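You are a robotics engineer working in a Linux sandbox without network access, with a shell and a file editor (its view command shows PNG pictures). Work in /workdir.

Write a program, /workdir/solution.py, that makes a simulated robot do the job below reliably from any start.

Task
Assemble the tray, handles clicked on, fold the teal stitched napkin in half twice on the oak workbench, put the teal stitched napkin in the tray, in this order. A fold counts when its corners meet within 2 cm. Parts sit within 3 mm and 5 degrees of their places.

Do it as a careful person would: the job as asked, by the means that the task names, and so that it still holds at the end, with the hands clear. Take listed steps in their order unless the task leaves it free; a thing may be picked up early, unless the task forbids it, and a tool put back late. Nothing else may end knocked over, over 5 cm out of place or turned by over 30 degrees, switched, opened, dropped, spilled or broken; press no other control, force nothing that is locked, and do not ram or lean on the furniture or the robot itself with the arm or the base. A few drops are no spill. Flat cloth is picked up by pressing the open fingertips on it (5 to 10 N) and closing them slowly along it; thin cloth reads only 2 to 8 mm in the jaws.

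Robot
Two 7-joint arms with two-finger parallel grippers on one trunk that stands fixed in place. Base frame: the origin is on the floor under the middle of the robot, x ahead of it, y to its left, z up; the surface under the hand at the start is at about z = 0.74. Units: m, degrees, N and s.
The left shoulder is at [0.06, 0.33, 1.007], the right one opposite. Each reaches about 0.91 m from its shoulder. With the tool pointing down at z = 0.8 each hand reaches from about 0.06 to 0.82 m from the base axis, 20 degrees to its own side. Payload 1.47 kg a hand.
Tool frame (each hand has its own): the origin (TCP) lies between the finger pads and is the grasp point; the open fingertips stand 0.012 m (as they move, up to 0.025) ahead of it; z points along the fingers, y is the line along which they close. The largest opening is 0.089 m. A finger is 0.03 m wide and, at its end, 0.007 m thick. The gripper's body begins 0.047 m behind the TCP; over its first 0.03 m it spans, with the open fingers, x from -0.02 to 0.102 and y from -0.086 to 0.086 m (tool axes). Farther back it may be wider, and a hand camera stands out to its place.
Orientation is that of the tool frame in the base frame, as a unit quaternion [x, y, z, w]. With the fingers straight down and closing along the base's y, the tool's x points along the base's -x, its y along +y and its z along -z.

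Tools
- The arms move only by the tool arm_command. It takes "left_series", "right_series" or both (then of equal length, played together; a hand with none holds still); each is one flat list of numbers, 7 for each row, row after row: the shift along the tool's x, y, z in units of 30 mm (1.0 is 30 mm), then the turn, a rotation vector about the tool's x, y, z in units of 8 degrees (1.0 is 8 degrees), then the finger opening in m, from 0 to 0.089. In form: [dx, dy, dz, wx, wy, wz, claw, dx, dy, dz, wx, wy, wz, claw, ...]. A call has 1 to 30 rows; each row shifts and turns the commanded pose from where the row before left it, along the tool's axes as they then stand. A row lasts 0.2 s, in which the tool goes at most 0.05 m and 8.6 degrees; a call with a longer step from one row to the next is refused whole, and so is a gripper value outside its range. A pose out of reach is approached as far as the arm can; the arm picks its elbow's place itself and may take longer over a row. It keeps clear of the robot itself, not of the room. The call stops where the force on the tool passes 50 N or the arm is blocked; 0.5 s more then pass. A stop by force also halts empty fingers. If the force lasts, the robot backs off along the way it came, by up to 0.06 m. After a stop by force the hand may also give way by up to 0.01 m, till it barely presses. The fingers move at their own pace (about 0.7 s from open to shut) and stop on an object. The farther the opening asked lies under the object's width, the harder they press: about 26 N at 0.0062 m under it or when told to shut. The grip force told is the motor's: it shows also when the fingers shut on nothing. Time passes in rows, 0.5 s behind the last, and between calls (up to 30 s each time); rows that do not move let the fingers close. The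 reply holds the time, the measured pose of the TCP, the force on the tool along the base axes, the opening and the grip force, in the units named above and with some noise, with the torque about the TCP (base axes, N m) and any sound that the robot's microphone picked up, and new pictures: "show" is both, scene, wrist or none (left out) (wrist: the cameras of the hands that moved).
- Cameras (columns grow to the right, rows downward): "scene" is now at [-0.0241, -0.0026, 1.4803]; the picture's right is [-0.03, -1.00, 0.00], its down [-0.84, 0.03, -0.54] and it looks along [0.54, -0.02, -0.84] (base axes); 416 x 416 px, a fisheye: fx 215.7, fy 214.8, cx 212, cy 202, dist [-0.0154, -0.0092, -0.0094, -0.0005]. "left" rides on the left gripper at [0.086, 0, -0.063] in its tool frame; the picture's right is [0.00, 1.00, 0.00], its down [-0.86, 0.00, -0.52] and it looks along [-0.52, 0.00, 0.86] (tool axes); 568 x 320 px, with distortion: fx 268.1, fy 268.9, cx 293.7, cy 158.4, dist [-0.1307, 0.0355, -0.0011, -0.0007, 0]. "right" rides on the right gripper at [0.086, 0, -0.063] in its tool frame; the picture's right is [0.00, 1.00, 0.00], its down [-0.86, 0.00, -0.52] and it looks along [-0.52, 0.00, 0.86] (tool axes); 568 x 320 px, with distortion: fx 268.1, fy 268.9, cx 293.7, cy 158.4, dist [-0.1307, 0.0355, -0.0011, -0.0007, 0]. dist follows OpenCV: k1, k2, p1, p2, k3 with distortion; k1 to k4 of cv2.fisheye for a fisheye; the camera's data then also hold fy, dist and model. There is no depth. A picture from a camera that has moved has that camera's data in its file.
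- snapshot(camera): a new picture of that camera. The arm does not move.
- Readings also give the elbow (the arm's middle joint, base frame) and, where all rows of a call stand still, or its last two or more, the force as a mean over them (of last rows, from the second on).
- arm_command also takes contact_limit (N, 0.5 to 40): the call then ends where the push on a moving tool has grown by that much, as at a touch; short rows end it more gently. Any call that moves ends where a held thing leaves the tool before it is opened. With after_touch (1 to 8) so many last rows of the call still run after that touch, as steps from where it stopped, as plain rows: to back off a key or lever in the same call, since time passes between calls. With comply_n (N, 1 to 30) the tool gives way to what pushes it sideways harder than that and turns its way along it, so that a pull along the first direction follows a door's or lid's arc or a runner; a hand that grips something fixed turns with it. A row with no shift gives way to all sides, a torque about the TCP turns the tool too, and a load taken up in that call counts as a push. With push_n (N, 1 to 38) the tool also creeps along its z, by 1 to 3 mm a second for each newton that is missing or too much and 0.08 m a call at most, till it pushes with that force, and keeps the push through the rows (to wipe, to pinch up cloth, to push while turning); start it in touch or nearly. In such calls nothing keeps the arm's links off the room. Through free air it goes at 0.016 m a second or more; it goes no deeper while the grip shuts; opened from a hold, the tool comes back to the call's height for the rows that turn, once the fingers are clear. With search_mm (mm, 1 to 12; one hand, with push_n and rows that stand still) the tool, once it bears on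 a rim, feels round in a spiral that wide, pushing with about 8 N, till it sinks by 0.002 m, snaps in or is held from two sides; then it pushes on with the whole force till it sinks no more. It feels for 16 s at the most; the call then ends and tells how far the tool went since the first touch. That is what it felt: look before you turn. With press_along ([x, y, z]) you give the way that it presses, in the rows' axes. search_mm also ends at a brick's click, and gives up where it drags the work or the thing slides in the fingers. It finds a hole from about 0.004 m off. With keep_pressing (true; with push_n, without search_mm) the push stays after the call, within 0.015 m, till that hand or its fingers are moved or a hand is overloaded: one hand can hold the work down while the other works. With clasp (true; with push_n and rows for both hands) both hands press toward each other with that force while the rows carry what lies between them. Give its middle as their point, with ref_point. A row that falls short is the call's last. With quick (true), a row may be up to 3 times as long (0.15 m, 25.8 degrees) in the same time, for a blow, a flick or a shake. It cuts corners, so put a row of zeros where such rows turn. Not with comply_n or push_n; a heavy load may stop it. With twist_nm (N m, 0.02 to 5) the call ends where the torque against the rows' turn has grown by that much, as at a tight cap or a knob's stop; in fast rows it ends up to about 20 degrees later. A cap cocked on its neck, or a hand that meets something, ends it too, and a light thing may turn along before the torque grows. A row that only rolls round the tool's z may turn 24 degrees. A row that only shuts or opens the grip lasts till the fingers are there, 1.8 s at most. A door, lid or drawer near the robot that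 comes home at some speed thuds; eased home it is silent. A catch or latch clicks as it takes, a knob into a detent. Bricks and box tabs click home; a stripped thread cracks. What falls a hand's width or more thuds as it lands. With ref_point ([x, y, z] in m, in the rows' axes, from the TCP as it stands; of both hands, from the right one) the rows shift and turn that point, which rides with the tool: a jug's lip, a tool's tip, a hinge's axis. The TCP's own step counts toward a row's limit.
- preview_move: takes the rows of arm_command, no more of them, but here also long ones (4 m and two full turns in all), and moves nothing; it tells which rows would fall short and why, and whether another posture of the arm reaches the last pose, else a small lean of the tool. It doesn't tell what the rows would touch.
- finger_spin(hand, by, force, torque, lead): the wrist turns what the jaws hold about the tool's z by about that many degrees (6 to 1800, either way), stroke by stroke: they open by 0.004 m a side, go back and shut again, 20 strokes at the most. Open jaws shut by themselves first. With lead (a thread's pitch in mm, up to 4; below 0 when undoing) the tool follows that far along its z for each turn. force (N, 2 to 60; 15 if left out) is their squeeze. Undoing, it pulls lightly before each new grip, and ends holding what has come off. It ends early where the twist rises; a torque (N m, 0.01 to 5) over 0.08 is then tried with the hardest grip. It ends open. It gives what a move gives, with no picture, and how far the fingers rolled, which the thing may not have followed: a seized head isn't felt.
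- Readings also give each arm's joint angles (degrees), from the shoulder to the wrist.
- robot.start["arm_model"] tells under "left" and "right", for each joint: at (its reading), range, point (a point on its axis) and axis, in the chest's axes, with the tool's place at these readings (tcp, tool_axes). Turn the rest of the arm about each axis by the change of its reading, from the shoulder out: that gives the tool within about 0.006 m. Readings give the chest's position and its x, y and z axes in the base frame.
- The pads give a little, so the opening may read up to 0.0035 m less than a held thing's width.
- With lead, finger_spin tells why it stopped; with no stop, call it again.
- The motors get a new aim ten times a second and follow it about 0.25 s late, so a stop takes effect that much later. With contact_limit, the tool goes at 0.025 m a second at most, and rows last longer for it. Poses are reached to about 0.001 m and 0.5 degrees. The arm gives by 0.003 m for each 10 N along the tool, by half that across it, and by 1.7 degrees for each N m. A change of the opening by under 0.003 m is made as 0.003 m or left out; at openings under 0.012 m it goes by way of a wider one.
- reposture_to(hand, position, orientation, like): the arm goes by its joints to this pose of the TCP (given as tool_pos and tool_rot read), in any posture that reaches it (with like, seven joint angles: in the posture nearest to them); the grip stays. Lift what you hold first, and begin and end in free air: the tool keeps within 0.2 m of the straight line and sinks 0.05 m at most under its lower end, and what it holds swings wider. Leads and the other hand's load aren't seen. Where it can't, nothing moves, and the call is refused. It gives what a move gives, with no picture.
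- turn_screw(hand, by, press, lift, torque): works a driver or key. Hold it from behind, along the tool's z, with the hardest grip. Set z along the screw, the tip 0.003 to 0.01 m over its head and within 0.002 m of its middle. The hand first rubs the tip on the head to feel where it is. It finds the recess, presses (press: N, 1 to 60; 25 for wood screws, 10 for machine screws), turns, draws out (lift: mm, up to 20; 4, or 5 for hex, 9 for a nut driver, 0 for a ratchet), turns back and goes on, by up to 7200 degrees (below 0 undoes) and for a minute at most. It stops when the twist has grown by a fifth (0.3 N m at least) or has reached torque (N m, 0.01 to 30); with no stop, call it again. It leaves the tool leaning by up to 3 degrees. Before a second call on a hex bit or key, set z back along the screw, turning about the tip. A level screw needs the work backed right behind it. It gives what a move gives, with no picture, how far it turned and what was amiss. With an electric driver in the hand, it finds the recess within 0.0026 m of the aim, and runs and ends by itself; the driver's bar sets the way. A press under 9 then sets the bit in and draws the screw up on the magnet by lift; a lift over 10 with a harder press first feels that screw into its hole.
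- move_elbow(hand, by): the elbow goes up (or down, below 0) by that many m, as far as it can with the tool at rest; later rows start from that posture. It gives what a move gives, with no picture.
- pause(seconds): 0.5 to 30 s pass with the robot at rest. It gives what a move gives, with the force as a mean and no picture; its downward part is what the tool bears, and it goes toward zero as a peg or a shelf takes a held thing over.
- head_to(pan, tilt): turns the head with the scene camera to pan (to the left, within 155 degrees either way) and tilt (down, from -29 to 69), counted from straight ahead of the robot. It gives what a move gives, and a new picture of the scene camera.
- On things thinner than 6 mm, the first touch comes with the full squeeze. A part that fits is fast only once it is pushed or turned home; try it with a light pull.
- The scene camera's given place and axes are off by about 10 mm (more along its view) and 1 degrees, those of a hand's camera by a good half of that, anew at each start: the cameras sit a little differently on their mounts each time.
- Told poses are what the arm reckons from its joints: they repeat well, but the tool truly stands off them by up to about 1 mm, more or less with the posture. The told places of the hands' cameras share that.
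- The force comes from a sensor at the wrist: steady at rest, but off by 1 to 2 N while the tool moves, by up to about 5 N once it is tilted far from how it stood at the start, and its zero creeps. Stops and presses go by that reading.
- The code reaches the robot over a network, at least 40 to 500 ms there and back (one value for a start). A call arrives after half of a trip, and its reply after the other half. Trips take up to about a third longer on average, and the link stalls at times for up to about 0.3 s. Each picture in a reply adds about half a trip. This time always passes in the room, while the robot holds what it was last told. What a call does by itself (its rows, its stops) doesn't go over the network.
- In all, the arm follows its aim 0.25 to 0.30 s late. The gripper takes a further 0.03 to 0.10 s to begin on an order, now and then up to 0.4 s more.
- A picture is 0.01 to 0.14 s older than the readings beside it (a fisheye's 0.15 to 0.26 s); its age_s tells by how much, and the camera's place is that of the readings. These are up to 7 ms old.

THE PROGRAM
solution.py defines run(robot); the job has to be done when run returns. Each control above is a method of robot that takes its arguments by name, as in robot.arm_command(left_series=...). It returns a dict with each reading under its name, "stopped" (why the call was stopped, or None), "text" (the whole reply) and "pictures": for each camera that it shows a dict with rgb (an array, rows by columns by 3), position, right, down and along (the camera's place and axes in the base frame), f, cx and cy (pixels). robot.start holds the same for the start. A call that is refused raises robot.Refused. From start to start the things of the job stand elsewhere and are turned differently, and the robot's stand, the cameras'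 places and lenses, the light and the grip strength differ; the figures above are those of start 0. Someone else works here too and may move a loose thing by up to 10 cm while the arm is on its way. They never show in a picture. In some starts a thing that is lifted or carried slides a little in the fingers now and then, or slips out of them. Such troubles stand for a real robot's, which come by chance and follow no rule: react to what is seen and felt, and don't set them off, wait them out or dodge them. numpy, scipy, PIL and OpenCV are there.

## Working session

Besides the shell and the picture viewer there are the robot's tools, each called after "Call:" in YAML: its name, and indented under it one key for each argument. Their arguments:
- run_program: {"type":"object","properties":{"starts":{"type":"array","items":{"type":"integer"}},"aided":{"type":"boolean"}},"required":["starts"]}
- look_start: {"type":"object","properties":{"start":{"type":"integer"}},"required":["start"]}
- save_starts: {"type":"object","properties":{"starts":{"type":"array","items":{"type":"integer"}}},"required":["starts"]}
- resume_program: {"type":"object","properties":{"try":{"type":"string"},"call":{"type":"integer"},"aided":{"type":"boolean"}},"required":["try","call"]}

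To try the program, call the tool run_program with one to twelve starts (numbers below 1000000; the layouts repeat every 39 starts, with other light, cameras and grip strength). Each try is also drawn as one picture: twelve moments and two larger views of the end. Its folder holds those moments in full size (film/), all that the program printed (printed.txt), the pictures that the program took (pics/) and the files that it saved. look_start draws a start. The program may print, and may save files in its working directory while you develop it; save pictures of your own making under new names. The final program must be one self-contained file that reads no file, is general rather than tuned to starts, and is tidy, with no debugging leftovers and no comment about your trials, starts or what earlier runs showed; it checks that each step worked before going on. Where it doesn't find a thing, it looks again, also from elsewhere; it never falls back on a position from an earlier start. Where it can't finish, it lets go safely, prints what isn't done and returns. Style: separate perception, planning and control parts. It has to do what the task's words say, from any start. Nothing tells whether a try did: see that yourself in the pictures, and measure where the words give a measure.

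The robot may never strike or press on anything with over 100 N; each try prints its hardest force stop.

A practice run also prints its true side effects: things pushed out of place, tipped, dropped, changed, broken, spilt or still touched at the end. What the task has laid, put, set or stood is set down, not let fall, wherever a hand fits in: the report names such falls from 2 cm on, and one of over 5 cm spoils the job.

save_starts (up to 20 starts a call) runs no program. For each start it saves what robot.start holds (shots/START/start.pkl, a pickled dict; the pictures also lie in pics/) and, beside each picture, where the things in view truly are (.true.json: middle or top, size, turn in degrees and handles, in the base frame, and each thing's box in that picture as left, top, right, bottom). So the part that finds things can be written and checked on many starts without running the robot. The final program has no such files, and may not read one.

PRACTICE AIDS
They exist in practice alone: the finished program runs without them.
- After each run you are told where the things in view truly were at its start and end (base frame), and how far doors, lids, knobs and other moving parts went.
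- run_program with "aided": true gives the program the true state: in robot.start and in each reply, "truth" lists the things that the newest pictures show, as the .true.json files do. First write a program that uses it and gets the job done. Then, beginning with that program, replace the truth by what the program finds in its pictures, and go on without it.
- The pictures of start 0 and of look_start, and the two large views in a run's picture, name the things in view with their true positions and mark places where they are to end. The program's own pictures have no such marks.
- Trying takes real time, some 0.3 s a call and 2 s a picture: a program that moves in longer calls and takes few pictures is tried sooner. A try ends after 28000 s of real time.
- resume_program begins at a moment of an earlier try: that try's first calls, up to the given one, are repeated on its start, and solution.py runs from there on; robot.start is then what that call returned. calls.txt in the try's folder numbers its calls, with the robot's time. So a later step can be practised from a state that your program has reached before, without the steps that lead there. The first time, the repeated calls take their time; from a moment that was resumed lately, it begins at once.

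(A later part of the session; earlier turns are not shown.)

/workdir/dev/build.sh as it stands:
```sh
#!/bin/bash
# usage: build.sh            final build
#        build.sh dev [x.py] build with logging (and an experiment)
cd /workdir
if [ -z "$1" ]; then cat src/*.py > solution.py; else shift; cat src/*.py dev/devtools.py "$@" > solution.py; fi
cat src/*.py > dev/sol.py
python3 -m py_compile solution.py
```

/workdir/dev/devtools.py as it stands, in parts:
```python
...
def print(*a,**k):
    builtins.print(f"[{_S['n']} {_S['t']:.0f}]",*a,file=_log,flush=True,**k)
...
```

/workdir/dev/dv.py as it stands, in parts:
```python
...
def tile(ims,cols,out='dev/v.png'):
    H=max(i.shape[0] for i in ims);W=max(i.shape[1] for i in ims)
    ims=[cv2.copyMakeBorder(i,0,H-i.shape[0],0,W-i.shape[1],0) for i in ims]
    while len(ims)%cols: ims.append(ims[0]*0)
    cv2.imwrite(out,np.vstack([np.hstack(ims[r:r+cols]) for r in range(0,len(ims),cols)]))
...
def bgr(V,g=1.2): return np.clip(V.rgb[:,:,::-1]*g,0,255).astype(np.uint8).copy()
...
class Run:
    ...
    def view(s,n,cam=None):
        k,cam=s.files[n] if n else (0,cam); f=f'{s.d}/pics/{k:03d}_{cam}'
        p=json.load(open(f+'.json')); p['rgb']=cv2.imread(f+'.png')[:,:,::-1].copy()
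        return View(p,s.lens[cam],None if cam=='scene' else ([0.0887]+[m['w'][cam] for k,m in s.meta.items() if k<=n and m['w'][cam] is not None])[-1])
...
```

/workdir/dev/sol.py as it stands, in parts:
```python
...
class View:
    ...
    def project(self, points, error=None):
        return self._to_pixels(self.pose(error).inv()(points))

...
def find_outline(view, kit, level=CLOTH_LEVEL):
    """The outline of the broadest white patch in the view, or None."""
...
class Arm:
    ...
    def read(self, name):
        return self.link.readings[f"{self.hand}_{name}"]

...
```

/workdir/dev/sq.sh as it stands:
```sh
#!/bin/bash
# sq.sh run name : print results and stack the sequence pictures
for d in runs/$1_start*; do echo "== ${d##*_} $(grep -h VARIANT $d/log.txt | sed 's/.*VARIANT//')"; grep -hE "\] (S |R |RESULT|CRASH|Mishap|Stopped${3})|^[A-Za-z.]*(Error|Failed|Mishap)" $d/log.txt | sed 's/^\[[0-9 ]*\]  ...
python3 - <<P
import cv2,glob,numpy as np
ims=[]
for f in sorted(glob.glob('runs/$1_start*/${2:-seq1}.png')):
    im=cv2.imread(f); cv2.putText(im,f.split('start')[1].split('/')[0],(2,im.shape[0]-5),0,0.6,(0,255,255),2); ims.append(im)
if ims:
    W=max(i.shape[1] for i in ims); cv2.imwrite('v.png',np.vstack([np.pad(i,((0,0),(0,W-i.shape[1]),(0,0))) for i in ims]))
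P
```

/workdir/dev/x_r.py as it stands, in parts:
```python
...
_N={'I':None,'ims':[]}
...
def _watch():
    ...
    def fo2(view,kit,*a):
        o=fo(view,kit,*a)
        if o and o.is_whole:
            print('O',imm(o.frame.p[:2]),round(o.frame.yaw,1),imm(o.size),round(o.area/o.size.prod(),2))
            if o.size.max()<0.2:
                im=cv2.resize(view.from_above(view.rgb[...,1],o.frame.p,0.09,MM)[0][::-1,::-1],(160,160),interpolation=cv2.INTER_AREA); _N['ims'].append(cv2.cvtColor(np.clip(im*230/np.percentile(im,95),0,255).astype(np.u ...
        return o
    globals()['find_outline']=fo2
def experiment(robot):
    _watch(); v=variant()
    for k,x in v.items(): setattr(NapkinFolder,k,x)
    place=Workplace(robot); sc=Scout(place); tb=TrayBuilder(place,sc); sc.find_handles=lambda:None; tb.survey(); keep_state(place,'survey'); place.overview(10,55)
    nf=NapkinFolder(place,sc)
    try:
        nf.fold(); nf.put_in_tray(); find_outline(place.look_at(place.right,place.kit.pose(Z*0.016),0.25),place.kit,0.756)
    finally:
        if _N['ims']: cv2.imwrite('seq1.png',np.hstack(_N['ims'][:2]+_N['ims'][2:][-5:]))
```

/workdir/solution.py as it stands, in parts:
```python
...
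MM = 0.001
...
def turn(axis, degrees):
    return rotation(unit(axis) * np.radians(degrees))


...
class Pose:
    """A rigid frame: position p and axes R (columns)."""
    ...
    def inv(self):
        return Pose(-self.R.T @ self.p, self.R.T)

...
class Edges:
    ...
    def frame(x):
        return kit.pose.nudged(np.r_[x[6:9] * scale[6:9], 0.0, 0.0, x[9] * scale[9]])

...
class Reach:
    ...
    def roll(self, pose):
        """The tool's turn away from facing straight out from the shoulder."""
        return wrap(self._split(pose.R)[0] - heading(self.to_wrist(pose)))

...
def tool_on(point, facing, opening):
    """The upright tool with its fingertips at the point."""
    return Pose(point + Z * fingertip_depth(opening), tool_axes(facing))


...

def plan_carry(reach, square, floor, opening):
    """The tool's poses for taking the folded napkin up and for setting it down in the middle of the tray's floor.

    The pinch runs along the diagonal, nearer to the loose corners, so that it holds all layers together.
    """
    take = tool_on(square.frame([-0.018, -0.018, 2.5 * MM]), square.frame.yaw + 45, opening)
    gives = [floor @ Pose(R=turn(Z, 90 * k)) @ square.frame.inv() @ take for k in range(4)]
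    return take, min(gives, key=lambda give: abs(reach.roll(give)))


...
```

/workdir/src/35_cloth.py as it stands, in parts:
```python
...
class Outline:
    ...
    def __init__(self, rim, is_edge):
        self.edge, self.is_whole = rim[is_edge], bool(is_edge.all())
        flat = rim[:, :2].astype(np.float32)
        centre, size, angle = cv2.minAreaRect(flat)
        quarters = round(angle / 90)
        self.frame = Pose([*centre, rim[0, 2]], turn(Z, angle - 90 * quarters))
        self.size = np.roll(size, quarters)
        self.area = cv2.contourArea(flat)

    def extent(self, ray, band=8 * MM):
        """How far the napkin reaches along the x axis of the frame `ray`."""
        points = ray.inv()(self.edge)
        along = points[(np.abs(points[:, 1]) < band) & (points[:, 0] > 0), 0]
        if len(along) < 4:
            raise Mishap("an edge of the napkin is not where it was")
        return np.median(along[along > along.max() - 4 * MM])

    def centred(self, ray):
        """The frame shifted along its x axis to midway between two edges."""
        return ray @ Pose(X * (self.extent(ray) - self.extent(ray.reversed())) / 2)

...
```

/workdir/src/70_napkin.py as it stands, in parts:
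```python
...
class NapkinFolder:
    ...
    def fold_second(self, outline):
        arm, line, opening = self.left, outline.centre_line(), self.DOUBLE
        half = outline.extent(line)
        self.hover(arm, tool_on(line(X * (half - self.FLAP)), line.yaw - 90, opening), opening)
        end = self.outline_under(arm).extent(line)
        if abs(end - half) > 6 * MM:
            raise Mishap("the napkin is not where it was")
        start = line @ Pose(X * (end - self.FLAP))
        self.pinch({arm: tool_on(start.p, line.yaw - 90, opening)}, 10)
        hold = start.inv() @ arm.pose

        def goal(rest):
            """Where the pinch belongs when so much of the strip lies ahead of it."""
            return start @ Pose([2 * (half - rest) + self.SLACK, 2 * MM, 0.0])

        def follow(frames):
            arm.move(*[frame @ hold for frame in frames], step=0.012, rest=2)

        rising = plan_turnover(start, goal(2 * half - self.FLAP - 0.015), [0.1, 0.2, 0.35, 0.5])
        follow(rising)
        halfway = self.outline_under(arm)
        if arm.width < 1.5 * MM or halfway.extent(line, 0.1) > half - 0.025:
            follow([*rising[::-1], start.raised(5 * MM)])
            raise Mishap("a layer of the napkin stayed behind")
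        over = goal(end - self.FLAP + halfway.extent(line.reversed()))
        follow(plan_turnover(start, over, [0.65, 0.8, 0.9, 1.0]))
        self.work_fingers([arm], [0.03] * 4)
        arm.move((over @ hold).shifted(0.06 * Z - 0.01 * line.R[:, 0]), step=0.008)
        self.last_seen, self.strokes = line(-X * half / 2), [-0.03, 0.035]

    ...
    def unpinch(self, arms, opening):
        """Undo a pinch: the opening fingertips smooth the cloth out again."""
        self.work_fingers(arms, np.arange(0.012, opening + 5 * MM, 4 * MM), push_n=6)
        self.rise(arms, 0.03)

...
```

```bash
cd /workdir && cat src/20_camera.py | sed -n 1,135p; cat dev/dv.py
```

```text
# ======================================================================================
# Perception: cameras and general fitting
# ======================================================================================
class Lens:
    """What is learnt about one camera: how it sits on its mount and how it renders the bench."""

    def __init__(self):
        self.error = np.zeros(6)
        self.bench_colour = None


class View:
    """One picture, with the mapping between its pixels and the base frame."""

    def __init__(self, picture, lens, opening=None):
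        self.lens, self.data, self.opening = lens, picture, opening
        u, _, vt = np.linalg.svd(np.array([picture["right"], picture["down"], picture["along"]]).T)
        self.told = Pose(picture["position"], u @ vt)
        self.tool = self.told @ CAMERA_SEAT.inv()
        self.fingers = [] if opening is None else finger_boxes(self.tool, opening)
        self.rgb = picture["rgb"].astype(np.float32)
        self.height, self.width = self.rgb.shape[:2]
        self.wood = cv2.GaussianBlur(self.rgb @ np.float32([0.5, 0.5, 0.0]), (0, 0), 0.6)
        self.logs = np.log(cv2.GaussianBlur(self.rgb, (0, 0), 0.7) + 3.0)
        if lens.bench_colour is None:
            self.learn_bench_colour()

    def learn_bench_colour(self):
        """The bench is the commonest warm colour on the level where it stands."""
        grid = np.mgrid[0.3:0.95:0.01, -0.8:0.6:0.01].reshape(2, -1).T
        pixels = self.project(np.c_[grid, np.full(len(grid), BENCH_LEVEL)])
        column, row = pixels[self.inside(pixels)].astype(int).T
        colours = self.logs[row, column]
        colours = colours[colours[:, 1] > np.percentile(colours[:, 1], 30)]
        tints = np.diff(colours, axis=1)
        support = (length(tints[:, None] - tints[None, ::5]) < 0.05).sum(1) * (tints.sum(1) < -0.15)
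        self.lens.bench_colour = np.median(colours[length(tints - tints[np.argmax(support)]) < 0.05], axis=0)

    def colours(self):
        """Redness, blueness and brightness of each pixel, as log ratios to the bench's."""
        red, green, blue = np.moveaxis(self.logs - self.lens.bench_colour, -1, 0)
        return red - green, blue - green, green

    def pose(self, error=None):
        return self.told.nudged(self.lens.error if error is None else error)

    @property
    def eye(self):
        return self.pose().p

    def _to_pixels(self, q):
        d = self.data
        k = d["dist"]
        depth = np.maximum(q[..., 2], 1e-3)
        x, y = q[..., 0] / depth, q[..., 1] / depth
        r2 = x * x + y * y
        if d["model"] == "fisheye":
            r = np.sqrt(r2) + 1e-12
            t = np.arctan(r)
            scale = t * (1 + k[0] * t ** 2 + k[1] * t ** 4 + k[2] * t ** 6 + k[3] * t ** 8) / r
            u, v = x * scale, y * scale
        else:
            bounded = np.minimum(r2, 3.0)
            scale = 1 + bounded * (k[0] + bounded * (k[1] + bounded * k[4]))
            u = x * scale + 2 * k[2] * x * y + k[3] * (r2 + 2 * x * x)
            v = y * scale + k[2] * (r2 + 2 * y * y) + 2 * k[3] * x * y
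        return np.stack([u * d["f"] + d["cx"], v * d["fy"] + d["cy"]], -1)

    def project(self, points, error=None):
        return self._to_pixels(self.pose(error).inv()(points))

    def rays(self, pixels):
        """Directions (base frame) in which the camera sees these pixels."""
        pixels = np.asarray(pixels, float)
        q = np.zeros(pixels.shape[:-1] + (3,)) + Z
        for _ in range(20):
            q[..., :2] += (pixels - self._to_pixels(q)) / self.data["f"]
        return unit(q @ self.pose().R.T)

    def on_level(self, pixels, z):
        rays = self.rays(pixels)
        return self.eye + rays * ((z - self.eye[2]) / np.minimum(rays[..., 2], -1e-3))[..., None]

    def pixels_per_metre(self, point):
        return self.data["f"] / max(self.pose().inv()(point)[2], 0.02)

    def inside(self, pixels, border=2):
        return ((pixels[..., 0] > border) & (pixels[..., 0] < self.width - 1 - border)
                & (pixels[..., 1] > border) & (pixels[..., 1] < self.height - 1 - border))

    def sees(self, points, solids=()):
        return self.inside(self.project(points), 4) & ~hidden_by([*solids, *self.fingers], self.eye, points)

    def silhouette(self, box):
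        mask, points = np.zeros((self.height, self.width), np.uint8), box.skin(0.05)
        pixels = self.project(points[self.pose().inv()(points)[:, 2] > 0.01])
        if len(pixels):
            cv2.fillConvexPoly(mask, cv2.convexHull(np.round(pixels).astype(np.int32)), 1)
        return mask

    def from_above(self, image, centre, half, step, blank=0.0):
        """The image as it would look from straight above: rows along x, columns along y."""
        ticks = np.arange(-half, half + step / 2, step)
        points = centre + ticks[:, None, None] * X + ticks[None, :, None] * Y
        pixels = self.project(points).astype(np.float32)
        flat = cv2.remap(image.astype(np.float32), pixels[..., 0], pixels[..., 1], cv2.INTER_LINEAR)
        return np.where(self.sees(points), flat, np.float32(blank)), points


def sample(image, pixels):
    return map_coordinates(image, [pixels[..., 1], pixels[..., 0]], order=1, mode="nearest")


def ramp(values, zero, one):
    return np.clip((values - zero) / (one - zero), 0.0, 1.0)


def grown(mask, pixels):
    return cv2.dilate(mask.astype(np.uint8), np.ones((2 * pixels + 1,) * 2)) > 0


def softened(residuals, scale):
    """Residuals whose squares grow slowly beyond `scale`, so that false matches count little."""
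    return np.sign(residuals) * scale * np.sqrt(np.log1p((residuals / scale) ** 2))


class Edges:
    """Points on a thing's edges, with each edge's direction and the way off its bright face."""

    def __init__(self, segments, spacing=4 * MM):
        points, along, outward = [], [], []
        for a, b, out in segments:
            a, b = np.array(a) * MM, np.array(b) * MM
import sys,pickle,time,json,glob,os; sys.path.insert(0,'/workdir/dev')
from sol import *
np.set_printoptions(linewidth=200,suppress=True,precision=2)
def rect(view,pose,U,V,u0,u1,v0,v1,off=(0,0,0),k=8,gain=1.5,step=5):
    u=np.arange(u0,u1,1/k);v=np.arange(v1,v0,-1/k)
    P=(np.array(off)+u[None,:,None]*np.array(U)+v[:,None,None]*np.array(V))*MM
    m=view.project(pose(P)).astype(np.float32)
    im=np.clip(cv2.remap(view.rgb[:,:,::-1].copy(),m[...,0],m[...,1],cv2.INTER_CUBIC)*gain,0,255).astype(np.uint8)
    for a in range(-300,300,step):
        x=int(round((a-u0)*k));y=int(round((v1-a)*k))
        if 0<=x<im.shape[1]: im[::8,x]=(0,255,0); cv2.putText(im,str(a),(x+1,10),0,0.35,(0,255,255),1)
        if 0<=y<im.shape[0]: im[y,::8]=(0,255,0); cv2.putText(im,str(a),(1,y-1),0,0.35,(0,255,255),1)
    return im
def tile(ims,cols,out='dev/v.png'):
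    H=max(i.shape[0] for i in ims);W=max(i.shape[1] for i in ims)
    ims=[cv2.copyMakeBorder(i,0,H-i.shape[0],0,W-i.shape[1],0) for i in ims]
    while len(ims)%cols: ims.append(ims[0]*0)
    cv2.imwrite(out,np.vstack([np.hstack(ims[r:r+cols]) for r in range(0,len(ims),cols)]))
def ld(f): return pickle.load(open(f,'rb'))
def things(s,name=None):
    out=[]
    for cam in('scene','right','left'):
        for t in json.load(open(f'/workdir/shots/{s}/pics/000_{cam}.true.json'))['things']:
            t.pop('box',None)
            if t not in out: out.append(t)
    return [t for t in out if name is None or t['name']==name]
def bgr(V,g=1.2): return np.clip(V.rgb[:,:,::-1]*g,0,255).astype(np.uint8).copy()
def clearance(P,boxes,e=0.1): return min(b.distance(P).min() for b in boxes)
class Run:
    def __init__(s,name,tag='survey'):
        s.d=f'/workdir/runs/{name}'; s.meta={m['n']:m for m in map(json.loads,open(s.d+'/meta.jsonl'))}
        s.lens={c:Lens() for c in('left','right','scene')}; s.kit=None
        if tag and os.path.exists(f'{s.d}/state_{tag}.pkl'):
            st=ld(f'{s.d}/state_{tag}.pkl')
            for c,(e,b) in st['lens'].items(): s.lens[c].error=e; s.lens[c].bench_colour=b
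            s.kit=Kit(Pose(*st['kit'][:2])); s.parts=st['kit'][2]
        files=sorted((int(os.path.basename(f)[:-4].split('_')[0]),os.path.basename(f)[:-4].split('_')[1]) for f in glob.glob(s.d+'/pics/*.png'))
        files=[f for f in files if f[0]>0]
        calls=[n for n,m in sorted(s.meta.items()) if m['name'] in('snapshot','head_to')]
        s.files=dict(zip(calls,files[len(files)-len(calls):] if len(files)>len(calls) else files)); s.pics=[(n,f[1]) for n,f in s.files.items()]
    def view(s,n,cam=None):
        k,cam=s.files[n] if n else (0,cam); f=f'{s.d}/pics/{k:03d}_{cam}'
        p=json.load(open(f+'.json')); p['rgb']=cv2.imread(f+'.png')[:,:,::-1].copy()
        return View(p,s.lens[cam],None if cam=='scene' else ([0.0887]+[m['w'][cam] for k,m in s.meta.items() if k<=n and m['w'][cam] is not None])[-1])
    def truth(s,n,name): return [t for t in s.meta[n]['truth'] or [] if name in t['name']]
def zoom(V,centre,half=60,k=4,g=1.3):
    c=np.round(V.project(centre)).astype(int) if len(centre)==3 else np.array(centre); o=c-half
    im=cv2.warpAffine(bgr(V,g),np.float32([[k,0,-o[0]*k+(k-1)/2],[0,k,-o[1]*k+(k-1)/2]]),(2*half*k,2*half*k),flags=cv2.INTER_CUBIC)
    def draw(P,col=(0,255,0),line=False):
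        q=np.round(((V.project(P)-o)*k+(k-1)/2)*8).astype(np.int32)
        if line: cv2.polylines(im,[q],False,col,1,cv2.LINE_AA,3)
        else:
            for a in q: cv2.circle(im,tuple(a.tolist()),8,col,-1,cv2.LINE_AA,3)
    return im,draw
def draw_handle(draw,H,col=(0,255,0)):
    draw(H(BAIL_LINE),col,True)
    for i,j in itertools.combinations(range(8),2):
        if bin(i^j).count('1')==1: draw(H(CLIP_CORNERS[[i,j]]),col,True)
def recal(r):
    T=np.array(things(int(r.d.split('start')[1])%39,'tray')[0]['top'])
    for l in r.lens.values(): l.error=np.zeros(6)
    K=Kit(Pose(at_level(T,0.74)))
    p,_=calibrate([r.view(k) for k,c in r.pics if c=='right'][:3],K,(30,30,.25,5)); r.kit=Kit(p)
    calibrate([r.view(k) for k,c in r.pics if c=='left'][:2],r.kit,(.3,.3,.1,.1))
    return r
def tpose(t):
    h=t['size'][2]/2; P=Pose(t['centre'],turn(Z,t['yaw'])@turn(X,t['tilt'])); return P@Pose([0,0,-h])
def draw_edges(im,V,E,pose,solids=(),span=2.5):
    pts,nor,pix,n=E.match(V,pose,span,solids); e=edge_misfit(V,pose,(pts,nor,pix,n))
    keep=V.sees(pose(E.points+0.5*MM*E.outward),solids)
    for q in V.project(pose(E.points[keep])): cv2.circle(im,tuple(np.round(q).astype(int).tolist()),1,(0,0,255),-1)
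    for q,a in zip(V.project(pose(pts)),e):
        cv2.circle(im,tuple(np.round(q).astype(int).tolist()),1,(0,255,0) if abs(a)<1 else (255,0,0),-1)
    return im
```

```bash
cd /workdir && cat > dev/t_a.py <<'E'
exec(open('dev/dv.py').read())
ims=[]
for s in (11,0,12):
    r=Run(f'051_start{s}')
    ns=[n for n,c in r.pics if c=='left']
    log=open(r.d+'/log.txt').read()
    # the mid-arch look: the left picture with a narrow opening
    for n in ns:
        v=r.view(n)
        if v.opening<0.01:
            o=find_outline(v,r.kit); im=bgr(v,1.0)
            for q in v.project(o.edge): cv2.circle(im,tuple(np.round(q).astype(int).tolist()),1,(0,0,255),-1)
            print(s,n,o.edge[:,1].max()); ims.append(im); break
tile(ims,2,'v.png')
E
python3 dev/t_a.py
```

```text
11 59 0.38134014776943204
0 65 0.32026164219085396
12 63 0.2120317313427656
```

View /workdir/v.png

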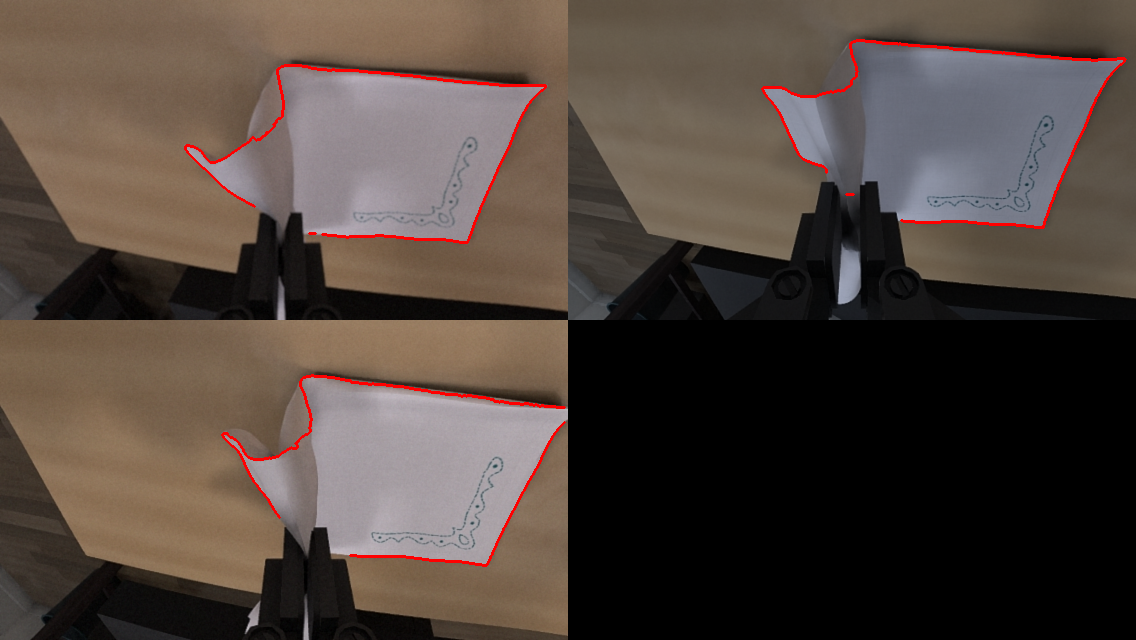

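```bash
cd /workdir && python3 - <<'E'
import re
p='src/35_cloth.py'; s=open(p).read()
s=s.replace("""        flat = rim[:, :2].astype(np.float32)
        centre, size, angle = cv2.minAreaRect(flat)
""","""        self.rim = rim[:, :2].astype(np.float32)
        centre, size, angle = cv2.minAreaRect(self.rim)
""").replace("cv2.contourArea(flat)","cv2.contourArea(self.rim)")
s=s.replace('''    def centred(self, ray):''','''    def share_of(self, points):
        """How many of these points on the bench lie under the napkin."""
        return np.mean([cv2.pointPolygonTest(self.rim, point[:2].tolist(), False) > 0 for point in points])

    def centred(self, ray):''')
open(p,'w').write(s)
p='src/70_napkin.py'; s=open(p).read()
s=s.replace("""        if arm.width < 1.5 * MM or halfway.extent(line, 0.1) > half - 0.025:
""","""        if halfway.share_of(line([[half - 0.025, y, 0.0] for y in np.linspace(-0.05, 0.05, 11)])) > 0.6:
""")
open(p,'w').write(s)
p='dev/x_r.py'; s=open(p).read()
s=s.replace("def experiment(robot):","""def plan_carry(reach, square, floor, opening):
    F=NapkinFolder
    take = tool_on(square.frame([*F.AT, 2.5 * MM]), square.frame.yaw + F.ANG, opening)
    gives = [floor @ Pose(R=turn(Z, 90 * k)) @ square.frame.inv() @ take for k in range(4)]
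    return take, min(gives, key=lambda give: abs(reach.roll(give)))
def experiment(robot):""")
s=s.replace("if o.size.max()<0.2:","if o.size.max()<0.2:")
s=s.replace("_N['ims'][:2]+_N['ims'][2:][-5:]","_N['ims'][:2]+_N['ims'][2:][-2:]")
open(p,'w').write(s)
E
cat > dev/queue.txt <<'E'
AT=(-0.008,-0.004),ANG=0,BROAD=0.08
AT=(-0.004,-0.008),ANG=90,BROAD=0.08
AT=(-0.008,-0.004),ANG=0,BROAD=0.089
AT=(-0.004,-0.008),ANG=90,BROAD=0.089
AT=(-0.008,-0.004),ANG=0,BROAD=0.08
AT=(-0.004,-0.008),ANG=90,BROAD=0.08
AT=(-0.008,-0.004),ANG=0,BROAD=0.089
AT=(-0.004,-0.008),ANG=90,BROAD=0.089
AT=(-0.008,-0.004),ANG=0,BROAD=0.065
AT=(-0.004,-0.008),ANG=90,BROAD=0.065
E
sed -i 's/self.work_fingers(arms, np.arange(0.012, opening + 5 \* MM, 4 \* MM), push_n=6)/self.work_fingers(arms, np.minimum(np.arange(0.012, opening + 0.012, 4 * MM), WIDE_OPEN), push_n=6)/' src/70_napkin.py
dev/build.sh dev dev/x_r.py && python3 -m py_compile solution.py
```

```text
(no output)
```

Call:
run_program:
  starts: [0,1,2,3,7,11,12,21,22,24]
  aided: true

```text
start 0: the program ran to its end; ended at 211 s after 107 calls; force stops 0; side effects: none; picture: runs/052_start0/film.png
truly, at the start (base frame, m): notched tray side middle [0.588, -0.17, 0.767], turned 0.0 degrees; plain tray side middle [0.588, -0.216, 0.763], turned 0.0 degrees; notched tray side middle [0.588, -0.262, 0.767], turned 0.0 degrees; plain tray side middle [0.588, -0.308, 0.763], turned 0.0 degrees; brass handle middle [0.738, -0.337, 0.744], turned -130.0 degrees; brass handle middle [0.463, -0.348, 0.748], turned -152.0 degrees; teal stitched napkin middle [0.542, 0.271, 0.741], its own corners [[0.634, 0.118, 0.741], [0.694, 0.354, 0.742], [0.456, 0.418, 0.741], [0.395, 0.182, 0.743]], 100% lying open; oak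 workbench top [0.598, -0.34, 0.74], turned -90.0 degrees; tray top [0.588, -0.025, 0.754], turned -90.0 degrees; tray parts board middle [0.588, -0.16, 0.751], turned -90.0 degrees; napkin tray middle [0.588, -0.025, 0.75], turned -90.0 degrees
truly, at the end (base frame, m): notched tray side middle [0.588, -0.17, 0.767], turned 0.0 degrees; plain tray side middle [0.588, -0.216, 0.763], turned 0.0 degrees; notched tray side middle [0.588, -0.262, 0.767], turned 0.0 degrees; plain tray side middle [0.588, -0.308, 0.763], turned 0.0 degrees; brass handle middle [0.738, -0.337, 0.744], turned -130.0 degrees; brass handle middle [0.463, -0.348, 0.748], turned -152.0 degrees; teal stitched napkin middle [0.591, -0.02, 0.758], its own corners [[0.535, -0.082, 0.756], [0.535, -0.068, 0.768], [0.533, -0.08, 0.762], [0.534, -0.077, 0.759]], 27% lying open; oak workbench top [0.598, -0.34, 0.74], turned -90.0 degrees; tray top [0.588, -0.025, 0.754], turned -90.0 degrees; napkin tray middle [0.588, -0.025, 0.75], turned -90.0 degrees; tray parts board middle [0.588, -0.16, 0.751], turned -90.0 degrees

start 1: the program ran to its end; ended at 225 s after 111 calls; force stops 0; side effects: none; picture: runs/052_start1/film.png
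truly, at the start (base frame, m): notched tray side middle [0.588, -0.17, 0.767], turned 0.0 degrees; plain tray side middle [0.588, -0.216, 0.763], turned 0.0 degrees; notched tray side middle [0.588, -0.262, 0.767], turned 0.0 degrees; plain tray side middle [0.588, -0.308, 0.763], turned 0.0 degrees; brass handle middle [0.636, -0.119, 0.758], turned -125.0 degrees; brass handle middle [0.58, -0.384, 0.75], turned 47.0 degrees; teal stitched napkin middle [0.62, 0.289, 0.741], its own corners [[0.699, 0.128, 0.741], [0.779, 0.359, 0.742], [0.547, 0.443, 0.741], [0.467, 0.212, 0.743]], 100% lying open; oak workbench top [0.598, -0.34, 0.74], turned -90.0 degrees; tray top [0.588, -0.025, 0.754], turned -90.0 degrees; napkin tray middle [0.588, -0.025, 0.75], turned -90.0 degrees
truly, at the end (base frame, m): notched tray side middle [0.588, -0.17, 0.767], turned 0.0 degrees; plain tray side middle [0.588, -0.216, 0.763], turned 0.0 degrees; notched tray side middle [0.588, -0.262, 0.767], turned 0.0 degrees; plain tray side middle [0.588, -0.308, 0.763], turned 0.0 degrees; brass handle middle [0.636, -0.119, 0.758], turned -125.0 degrees; brass handle middle [0.58, -0.384, 0.75], turned 47.0 degrees; teal stitched napkin middle [0.59, -0.023, 0.759], its own corners [[0.53, -0.051, 0.755], [0.531, -0.075, 0.762], [0.531, -0.082, 0.757], [0.533, -0.084, 0.756]], 26% lying open; oak workbench top [0.598, -0.34, 0.74], turned -90.0 degrees; tray top [0.588, -0.025, 0.754], turned -90.0 degrees; napkin tray middle [0.588, -0.025, 0.75], turned -90.0 degrees; tray parts board middle [0.588, -0.16, 0.751], turned -90.0 degrees

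start 2: the program ran to its end; ended at 201 s after 103 calls; force stops 0; side effects: none; picture: runs/052_start2/film.png
truly, at the start (base frame, m): notched tray side middle [0.638, -0.27, 0.767], turned 0.0 degrees; plain tray side middle [0.638, -0.316, 0.763], turned 0.0 degrees; notched tray side middle [0.638, -0.362, 0.767], turned 0.0 degrees; plain tray side middle [0.638, -0.408, 0.763], turned 0.0 degrees; brass handle middle [0.73, -0.445, 0.75], turned 35.0 degrees; brass handle middle [0.558, -0.462, 0.75], turned 84.0 degrees; teal stitched napkin middle [0.661, 0.178, 0.741], its own corners [[0.826, 0.109, 0.741], [0.735, 0.335, 0.742], [0.505, 0.246, 0.741], [0.596, 0.019, 0.743]], 100% lying open; oak workbench top [0.648, -0.44, 0.74], turned -90.0 degrees; tray top [0.638, -0.125, 0.754], turned -90.0 degrees; napkin tray middle [0.638, -0.125, 0.75], turned -90.0 degrees
truly, at the end (base frame, m): notched tray side middle [0.638, -0.27, 0.767], turned 0.0 degrees; plain tray side middle [0.638, -0.316, 0.763], turned 0.0 degrees; notched tray side middle [0.638, -0.362, 0.767], turned 0.0 degrees; plain tray side middle [0.638, -0.408, 0.763], turned 0.0 degrees; brass handle middle [0.558, -0.462, 0.75], turned 84.0 degrees; teal stitched napkin middle [0.641, -0.119, 0.758], its own corners [[0.58, -0.172, 0.757], [0.594, -0.104, 0.758], [0.584, -0.182, 0.765], [0.581, -0.175, 0.76]], 26% lying open; oak workbench top [0.648, -0.44, 0.74], turned -90.0 degrees; tray top [0.638, -0.125, 0.754], turned -90.0 degrees; napkin tray middle [0.638, -0.125, 0.75], turned -90.0 degrees; tray parts board middle [0.638, -0.26, 0.751], turned -90.0 degrees

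start 3: the program ran to its end; ended at 203 s after 101 calls; force stops 0; side effects: none; picture: runs/052_start3/film.png
truly, at the start (base frame, m): notched tray side middle [0.688, -0.22, 0.767], turned 0.0 degrees; plain tray side middle [0.688, -0.266, 0.763], turned 0.0 degrees; notched tray side middle [0.688, -0.312, 0.767], turned 0.0 degrees; plain tray side middle [0.688, -0.358, 0.763], turned 0.0 degrees; brass handle middle [0.72, -0.547, 0.744], turned -5.0 degrees; teal stitched napkin middle [0.707, 0.209, 0.741], its own corners [[0.837, 0.085, 0.741], [0.833, 0.329, 0.742], [0.586, 0.328, 0.741], [0.59, 0.084, 0.743]], 100% lying open; oak workbench top [0.698, -0.39, 0.74], turned -90.0 degrees; tray top [0.688, -0.075, 0.754], turned -90.0 degrees; napkin tray middle [0.688, -0.075, 0.75], turned -90.0 degrees
truly, at the end (base frame, m): notched tray side middle [0.688, -0.22, 0.767], turned 0.0 degrees; plain tray side middle [0.688, -0.266, 0.763], turned 0.0 degrees; notched tray side middle [0.688, -0.312, 0.767], turned 0.0 degrees; plain tray side middle [0.688, -0.358, 0.763], turned 0.0 degrees; brass handle middle [0.701, -0.386, 0.75], turned -5.0 degrees; teal stitched napkin middle [0.691, -0.076, 0.758], its own corners [[0.629, -0.136, 0.755], [0.633, -0.126, 0.765], [0.633, -0.133, 0.759], [0.631, -0.134, 0.758]], 26% lying open; oak workbench top [0.698, -0.39, 0.74], turned -90.0 degrees; tray top [0.688, -0.075, 0.754], turned -90.0 degrees; napkin tray middle [0.688, -0.075, 0.75], turned -90.0 degrees; tray parts board middle [0.688, -0.21, 0.751], turned -90.0 degrees

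start 7: the program ran to its end; ended at 209 s after 103 calls; force stops 0; side effects: none; picture: runs/052_start7/film.png
truly, at the start (base frame, m): notched tray side middle [0.588, -0.22, 0.767], turned 0.0 degrees; plain tray side middle [0.588, -0.266, 0.763], turned 0.0 degrees; notched tray side middle [0.588, -0.312, 0.767], turned 0.0 degrees; plain tray side middle [0.588, -0.358, 0.763], turned 0.0 degrees; brass handle middle [0.609, -0.177, 0.757], turned -108.0 degrees; brass handle middle [0.479, -0.405, 0.75], turned -11.0 degrees; teal stitched napkin middle [0.559, 0.209, 0.741], its own corners [[0.667, 0.066, 0.741], [0.703, 0.308, 0.742], [0.459, 0.346, 0.741], [0.424, 0.104, 0.743]], 100% lying open; oak workbench top [0.598, -0.39, 0.74], turned -90.0 degrees; tray top [0.588, -0.075, 0.754], turned -90.0 degrees; tray parts board middle [0.588, -0.21, 0.751], turned -90.0 degrees; napkin tray middle [0.588, -0.075, 0.75], turned -90.0 degrees
truly, at the end (base frame, m): notched tray side middle [0.588, -0.22, 0.767], turned 0.0 degrees; plain tray side middle [0.588, -0.266, 0.763], turned 0.0 degrees; notched tray side middle [0.588, -0.312, 0.767], turned 0.0 degrees; plain tray side middle [0.588, -0.358, 0.763], turned 0.0 degrees; brass handle middle [0.609, -0.177, 0.757], turned -108.0 degrees; brass handle middle [0.479, -0.405, 0.75], turned -11.0 degrees; teal stitched napkin middle [0.585, -0.075, 0.76], its own corners [[0.525, -0.022, 0.755], [0.537, -0.024, 0.765], [0.53, -0.021, 0.757], [0.526, -0.021, 0.756]], 25% lying open; oak workbench top [0.598, -0.39, 0.74], turned -90.0 degrees; tray top [0.588, -0.075, 0.754], turned -90.0 degrees; napkin tray middle [0.588, -0.075, 0.75], turned -90.0 degrees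; tray parts board middle [0.588, -0.21, 0.751], turned -90.0 degrees; reel stand leaflet middle [0.856, 0.73, 1.133], turned -90.0 degrees

start 11: the program ran to its end; ended at 207 s after 101 calls; force stops 0; side effects: none; picture: runs/052_start11/film.png
truly, at the start (base frame, m): notched tray side middle [0.638, -0.12, 0.767], turned 0.0 degrees; plain tray side middle [0.638, -0.166, 0.763], turned 0.0 degrees; notched tray side middle [0.638, -0.212, 0.767], turned 0.0 degrees; plain tray side middle [0.638, -0.258, 0.763], turned 0.0 degrees; brass handle middle [0.76, -0.385, 0.744], turned 28.0 degrees; brass handle middle [0.546, -0.341, 0.75], turned -95.0 degrees; teal stitched napkin middle [0.658, 0.313, 0.741], its own corners [[0.801, 0.205, 0.741], [0.768, 0.447, 0.742], [0.523, 0.416, 0.741], [0.556, 0.175, 0.743]], 100% lying open; oak workbench top [0.648, -0.29, 0.74], turned -90.0 degrees; tray top [0.638, 0.025, 0.754], turned -90.0 degrees; napkin tray middle [0.638, 0.025, 0.75], turned -90.0 degrees
truly, at the end (base frame, m): notched tray side middle [0.638, -0.12, 0.767], turned 0.0 degrees; plain tray side middle [0.638, -0.166, 0.763], turned 0.0 degrees; notched tray side middle [0.638, -0.212, 0.767], turned 0.0 degrees; plain tray side middle [0.638, -0.258, 0.763], turned 0.0 degrees; brass handle middle [0.546, -0.341, 0.75], turned -95.0 degrees; teal stitched napkin middle [0.639, 0.029, 0.763], its own corners [[0.587, 0.059, 0.755], [0.586, 0.074, 0.758], [0.577, 0.066, 0.756], [0.581, 0.067, 0.755]], 23% lying open; oak workbench top [0.648, -0.29, 0.74], turned -90.0 degrees; tray top [0.638, 0.025, 0.754], turned -90.0 degrees; napkin tray middle [0.638, 0.025, 0.75], turned -90.0 degrees;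 tray parts board middle [0.638, -0.11, 0.751], turned -90.0 degrees

start 12: the program ran to its end; ended at 211 s after 105 calls; force stops 0; side effects: none; picture: runs/052_start12/film.png
truly, at the start (base frame, m): notched tray side middle [0.688, -0.27, 0.767], turned 0.0 degrees; plain tray side middle [0.688, -0.316, 0.763], turned 0.0 degrees; notched tray side middle [0.688, -0.362, 0.767], turned 0.0 degrees; plain tray side middle [0.688, -0.408, 0.763], turned 0.0 degrees; brass handle middle [0.745, -0.5, 0.75], turned -105.0 degrees; brass handle middle [0.567, -0.49, 0.748], turned 24.0 degrees; teal stitched napkin middle [0.642, 0.208, 0.741], its own corners [[0.715, 0.045, 0.741], [0.803, 0.273, 0.742], [0.574, 0.364, 0.741], [0.486, 0.137, 0.743]], 100% lying open; oak workbench top [0.698, -0.44, 0.74], turned -90.0 degrees; tray top [0.688, -0.125, 0.754], turned -90.0 degrees
truly, at the end (base frame, m): notched tray side middle [0.688, -0.27, 0.767], turned 0.0 degrees; plain tray side middle [0.688, -0.316, 0.763], turned 0.0 degrees; notched tray side middle [0.688, -0.362, 0.767], turned 0.0 degrees; plain tray side middle [0.688, -0.408, 0.763], turned 0.0 degrees; brass handle middle [0.567, -0.49, 0.748], turned 24.0 degrees; teal stitched napkin middle [0.689, -0.125, 0.757], its own corners [[0.633, -0.185, 0.755], [0.629, -0.175, 0.765], [0.634, -0.193, 0.756], [0.625, -0.177, 0.758]], 28% lying open; oak workbench top [0.698, -0.44, 0.74], turned -90.0 degrees; tray top [0.688, -0.125, 0.754], turned -90.0 degrees; napkin tray middle [0.688, -0.125, 0.75], turned -90.0 degrees; tray parts board middle [0.688, -0.26, 0.751], turned -90.0 degrees

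start 21: the program ran to its end; ended at 215 s after 105 calls; force stops 0; side effects: none; picture: runs/052_start21/film.png
truly, at the start (base frame, m): notched tray side middle [0.688, -0.17, 0.767], turned 0.0 degrees; plain tray side middle [0.688, -0.216, 0.763], turned 0.0 degrees; notched tray side middle [0.688, -0.262, 0.767], turned 0.0 degrees; plain tray side middle [0.688, -0.308, 0.763], turned 0.0 degrees; brass handle middle [0.732, -0.42, 0.749], turned -106.0 degrees; brass handle middle [0.591, -0.423, 0.748], turned 76.0 degrees; teal stitched napkin middle [0.736, 0.253, 0.741], its own corners [[0.879, 0.145, 0.741], [0.846, 0.387, 0.742], [0.601, 0.356, 0.741], [0.634, 0.114, 0.743]], 100% lying open; oak workbench top [0.698, -0.34, 0.74], turned -90.0 degrees; tray top [0.688, -0.025, 0.754], turned -90.0 degrees; napkin tray middle [0.688, -0.025, 0.75], turned -90.0 degrees
truly, at the end (base frame, m): notched tray side middle [0.688, -0.17, 0.767], turned 0.0 degrees; plain tray side middle [0.688, -0.216, 0.763], turned 0.0 degrees; notched tray side middle [0.688, -0.262, 0.767], turned 0.0 degrees; plain tray side middle [0.688, -0.308, 0.763], turned 0.0 degrees; brass handle middle [0.732, -0.42, 0.749], turned -106.0 degrees; brass handle middle [0.591, -0.423, 0.748], turned 76.0 degrees; teal stitched napkin middle [0.688, -0.008, 0.762], its own corners [[0.632, 0.049, 0.757], [0.706, 0.009, 0.763], [0.653, 0.036, 0.782], [0.632, 0.048, 0.762]], 22% lying open; oak workbench top [0.698, -0.34, 0.74], turned -90.0 degrees; tray top [0.688, -0.025, 0.754], turned -90.0 degrees; napkin tray middle [0.688, -0.025, 0.75], turned -90.0 degrees; tray parts board middle [0.688, -0.16, 0.751], turned -90.0 degrees

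start 22: the program ran to its end; ended at 227 s after 101 calls; force stops 0; side effects: none; picture: runs/052_start22/film.png
truly, at the start (base frame, m): notched tray side middle [0.588, -0.32, 0.767], turned 0.0 degrees; plain tray side middle [0.588, -0.366, 0.763], turned 0.0 degrees; notched tray side middle [0.588, -0.412, 0.767], turned 0.0 degrees; plain tray side middle [0.588, -0.458, 0.763], turned 0.0 degrees; brass handle middle [0.666, -0.487, 0.75], turned -1.0 degrees; brass handle middle [0.491, -0.508, 0.75], turned -82.0 degrees; teal stitched napkin middle [0.551, 0.112, 0.741], its own corners [[0.685, -0.008, 0.741], [0.673, 0.236, 0.742], [0.426, 0.227, 0.741], [0.438, -0.017, 0.743]], 100% lying open; oak workbench top [0.598, -0.49, 0.74], turned -90.0 degrees; tray top [0.588, -0.175, 0.754], turned -90.0 degrees; napkin tray middle [0.588, -0.175, 0.75], turned -90.0 degrees; tray parts board middle [0.588, -0.31, 0.751], turned -90.0 degrees
truly, at the end (base frame, m): notched tray side middle [0.588, -0.32, 0.767], turned 0.0 degrees; plain tray side middle [0.588, -0.366, 0.763], turned 0.0 degrees; notched tray side middle [0.588, -0.412, 0.767], turned 0.0 degrees; plain tray side middle [0.588, -0.458, 0.763], turned 0.0 degrees; brass handle middle [0.491, -0.508, 0.75], turned -82.0 degrees; teal stitched napkin middle [0.588, -0.172, 0.759], its own corners [[0.528, -0.121, 0.755], [0.539, -0.117, 0.763], [0.531, -0.122, 0.758], [0.532, -0.116, 0.758]], 25% lying open; oak workbench top [0.598, -0.49, 0.74], turned -90.0 degrees; tray top [0.588, -0.175, 0.754], turned -90.0 degrees; napkin tray middle [0.588, -0.175, 0.75], turned -90.0 degrees; tray parts board middle [0.588, -0.31, 0.751], turned -90.0 degrees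; reel stand leaflet middle [0.856, 0.63, 1.133], turned -90.0 degrees; sample book leaflet middle [0.856, 0.63, 0.833], turned -90.0 degrees

start 24: the program ran to its end; ended at 261 s after 154 calls; force stops 0; side effects: nt napkin is still touched; picture: runs/052_start24/film.png
truly, at the start (base frame, m): notched tray side middle [0.688, -0.12, 0.767], turned 0.0 degrees; plain tray side middle [0.688, -0.166, 0.763], turned 0.0 degrees; notched tray side middle [0.688, -0.212, 0.767], turned 0.0 degrees; plain tray side middle [0.688, -0.258, 0.763], turned 0.0 degrees; brass handle middle [0.737, -0.443, 0.744], turned -126.0 degrees; brass handle middle [0.594, -0.145, 0.75], turned -5.0 degrees; teal stitched napkin middle [0.624, 0.328, 0.741], its own corners [[0.778, 0.239, 0.741], [0.718, 0.475, 0.742], [0.478, 0.415, 0.741], [0.539, 0.179, 0.743]], 100% lying open; oak workbench top [0.698, -0.29, 0.74], turned -90.0 degrees; tray top [0.688, 0.025, 0.754], turned -90.0 degrees; napkin tray middle [0.688, 0.025, 0.75], turned -90.0 degrees
truly, at the end (base frame, m): notched tray side middle [0.688, -0.12, 0.767], turned 0.0 degrees; plain tray side middle [0.688, -0.166, 0.763], turned 0.0 degrees; notched tray side middle [0.688, -0.212, 0.767], turned 0.0 degrees; plain tray side middle [0.688, -0.258, 0.763], turned 0.0 degrees; brass handle middle [0.594, -0.145, 0.75], turned -5.0 degrees; teal stitched napkin middle [0.665, 0.039, 0.894], its own corners [[0.606, 0.041, 0.871], [0.622, 0.06, 0.889], [0.607, 0.05, 0.875], [0.607, 0.044, 0.874]], 9% lying open; oak workbench top [0.698, -0.29, 0.74], turned -90.0 degrees; napkin tray middle [0.688, 0.025, 0.75], turned -90.0 degrees; tray parts board middle [0.688,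 -0.11, 0.751], turned -90.0 degrees
```

```bash
cd /workdir && dev/sq.sh 052 seq1 | grep -v "^R1\|^hem"
```

```text
== start0  AT=(-0.008,-0.004),ANG=0,BROAD=0.089
R2 18 [[2,12,12],[2,2,4],[0,-1,-1],[0,1,2]] z20
R2 17 [[0,10,12],[0,-2,4],[1,-1,-1],[0,1,2]] z15
R3 18 [[1,11,10],[-1,-1,4],[1,-3,-2],[0,3,1]] z31 at [3,3] w 8.1 
== start1  AT=(-0.008,-0.004),ANG=0,BROAD=0.065
Mishap: stopped in row 19 (left hand): the arm was blocked (arm near the robot's body); the commanded pose is now the measured one.
R2 12 [[1,8,7],[-1,3,2],[0,-1,-1],[0,1,2]] z21
R2 11 [[0,7,7],[-1,1,2],[0,-1,-1],[0,1,2]] z15
R3 33 [[-1,-7,6],[-1,-14,1],[-2,17,-1],[1,-16,0]] z31 at [1,1] w 7.5 
== start11  AT=(-0.004,-0.008),ANG=90,BROAD=0.089
R2 14 [[7,9,6],[5,1,1],[1,-2,-1],[-1,2,2]] z21
R2 12 [[1,8,6],[3,-1,1],[2,-2,-1],[-2,2,1]] z15
R3 15 [[2,11,3],[-7,3,1],[3,-4,0],[-3,4,0]] z39 at [1,4] w 8.8 
== start12  AT=(-0.008,-0.004),ANG=0,BROAD=0.08
R2 18 [[7,5,9],[7,-10,-1],[5,-4,-1],[-5,4,1]] z27
R2 20 [[2,6,8],[7,-11,-1],[5,-4,-1],[-5,4,1]] z19
R3 21 [[0,6,9],[5,-12,0],[4,-4,-1],[-4,4,2]] z34 at [2,1] w 6.7 
== start2  AT=(-0.008,-0.004),ANG=0,BROAD=0.08
R2 97 [[2,96,4],[4,-1,3],[0,-1,-1],[0,1,2]] z32
R2 83 [[23,78,3],[3,-4,3],[0,0,-1],[0,0,2]] z19
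R3 79 [[13,69,0],[3,-9,7],[-1,2,-1],[0,-2,2]] z36 at [3,6] w 3.6 
== start21  AT=(-0.004,-0.008),ANG=90,BROAD=0.08
R2 72 [[-7,70,4],[-2,24,18],[1,-1,-1],[-1,1,2]] z26
R2 83 [[17,80,11],[1,8,12],[1,-1,-1],[-1,1,2]] z26
R3 84 [[74,-40,3],[21,-13,22],[0,1,-3],[0,-1,2]] z49 at [-1,17] w 6.4 
== start22  AT=(-0.004,-0.008),ANG=90,BROAD=0.08
R2 15 [[3,11,8],[2,4,4],[1,-1,-1],[-1,1,2]] z23
R2 16 [[3,11,9],[3,2,3],[0,-1,-1],[0,1,2]] z15
R3 14 [[9,1,7],[1,-4,2],[-2,-3,-1],[2,2,2]] z32 at [0,4] w 6.3 
== start24  AT=(-0.004,-0.008),ANG=90,BROAD=0.065
R2 36 [[1,28,21],[0,3,6],[0,-1,-1],[0,1,2]] z23
R2 20 [[7,12,14],[0,-1,4],[0,-1,-1],[0,1,2]] z20
Mishap: the arm fell short of a pose.
Mishap: reposture_to was refused: it found no way there; nothing moved.
Mishap: reposture_to was refused: it found no way there; nothing moved.
Mishap: reposture_to was refused: it found no way there; nothing moved.
Mishap: reposture_to was refused: it found no way there; nothing moved.
Mishap: reposture_to was refused: it found no way there; nothing moved.
Mishap: reposture_to was refused: it found no way there; nothing moved.
Mishap: reposture_to was refused: it found no way there; nothing moved.
Mishap: reposture_to was refused: it found no way there; nothing moved.
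Mishap: reposture_to was refused: it found no way there; nothing moved.
Mishap: reposture_to was refused: it found no way there; nothing moved.
Mishap: reposture_to was refused: it found no way there; nothing moved.
Mishap: reposture_to was refused: it found no way there; nothing moved.
Mishap: reposture_to was refused: it found no way there; nothing moved.
Mishap: reposture_to was refused: it found no way there; nothing moved.
Mishap: reposture_to was refused: it found no way there; nothing moved.
CRASH Traceback (most recent call last):
== start3  AT=(-0.008,-0.004),ANG=0,BROAD=0.089
R2 15 [[2,10,9],[1,3,2],[-1,-1,-1],[1,1,2]] z20
R2 15 [[4,10,9],[3,3,3],[-1,-1,-1],[1,1,2]] z16
R3 15 [[3,9,9],[3,2,3],[-1,-1,-1],[1,1,2]] z31 at [3,-2] w 7.3 
== start7  AT=(-0.004,-0.008),ANG=90,BROAD=0.089
R2 21 [[1,14,12],[2,5,3],[0,-2,-1],[0,2,2]] z20
R2 20 [[3,13,13],[2,2,4],[0,-1,-1],[0,1,2]] z16
R3 16 [[11,-3,9],[4,0,1],[-1,-1,-1],[0,0,0]] z36 at [-1,-1] w 7.6 
```

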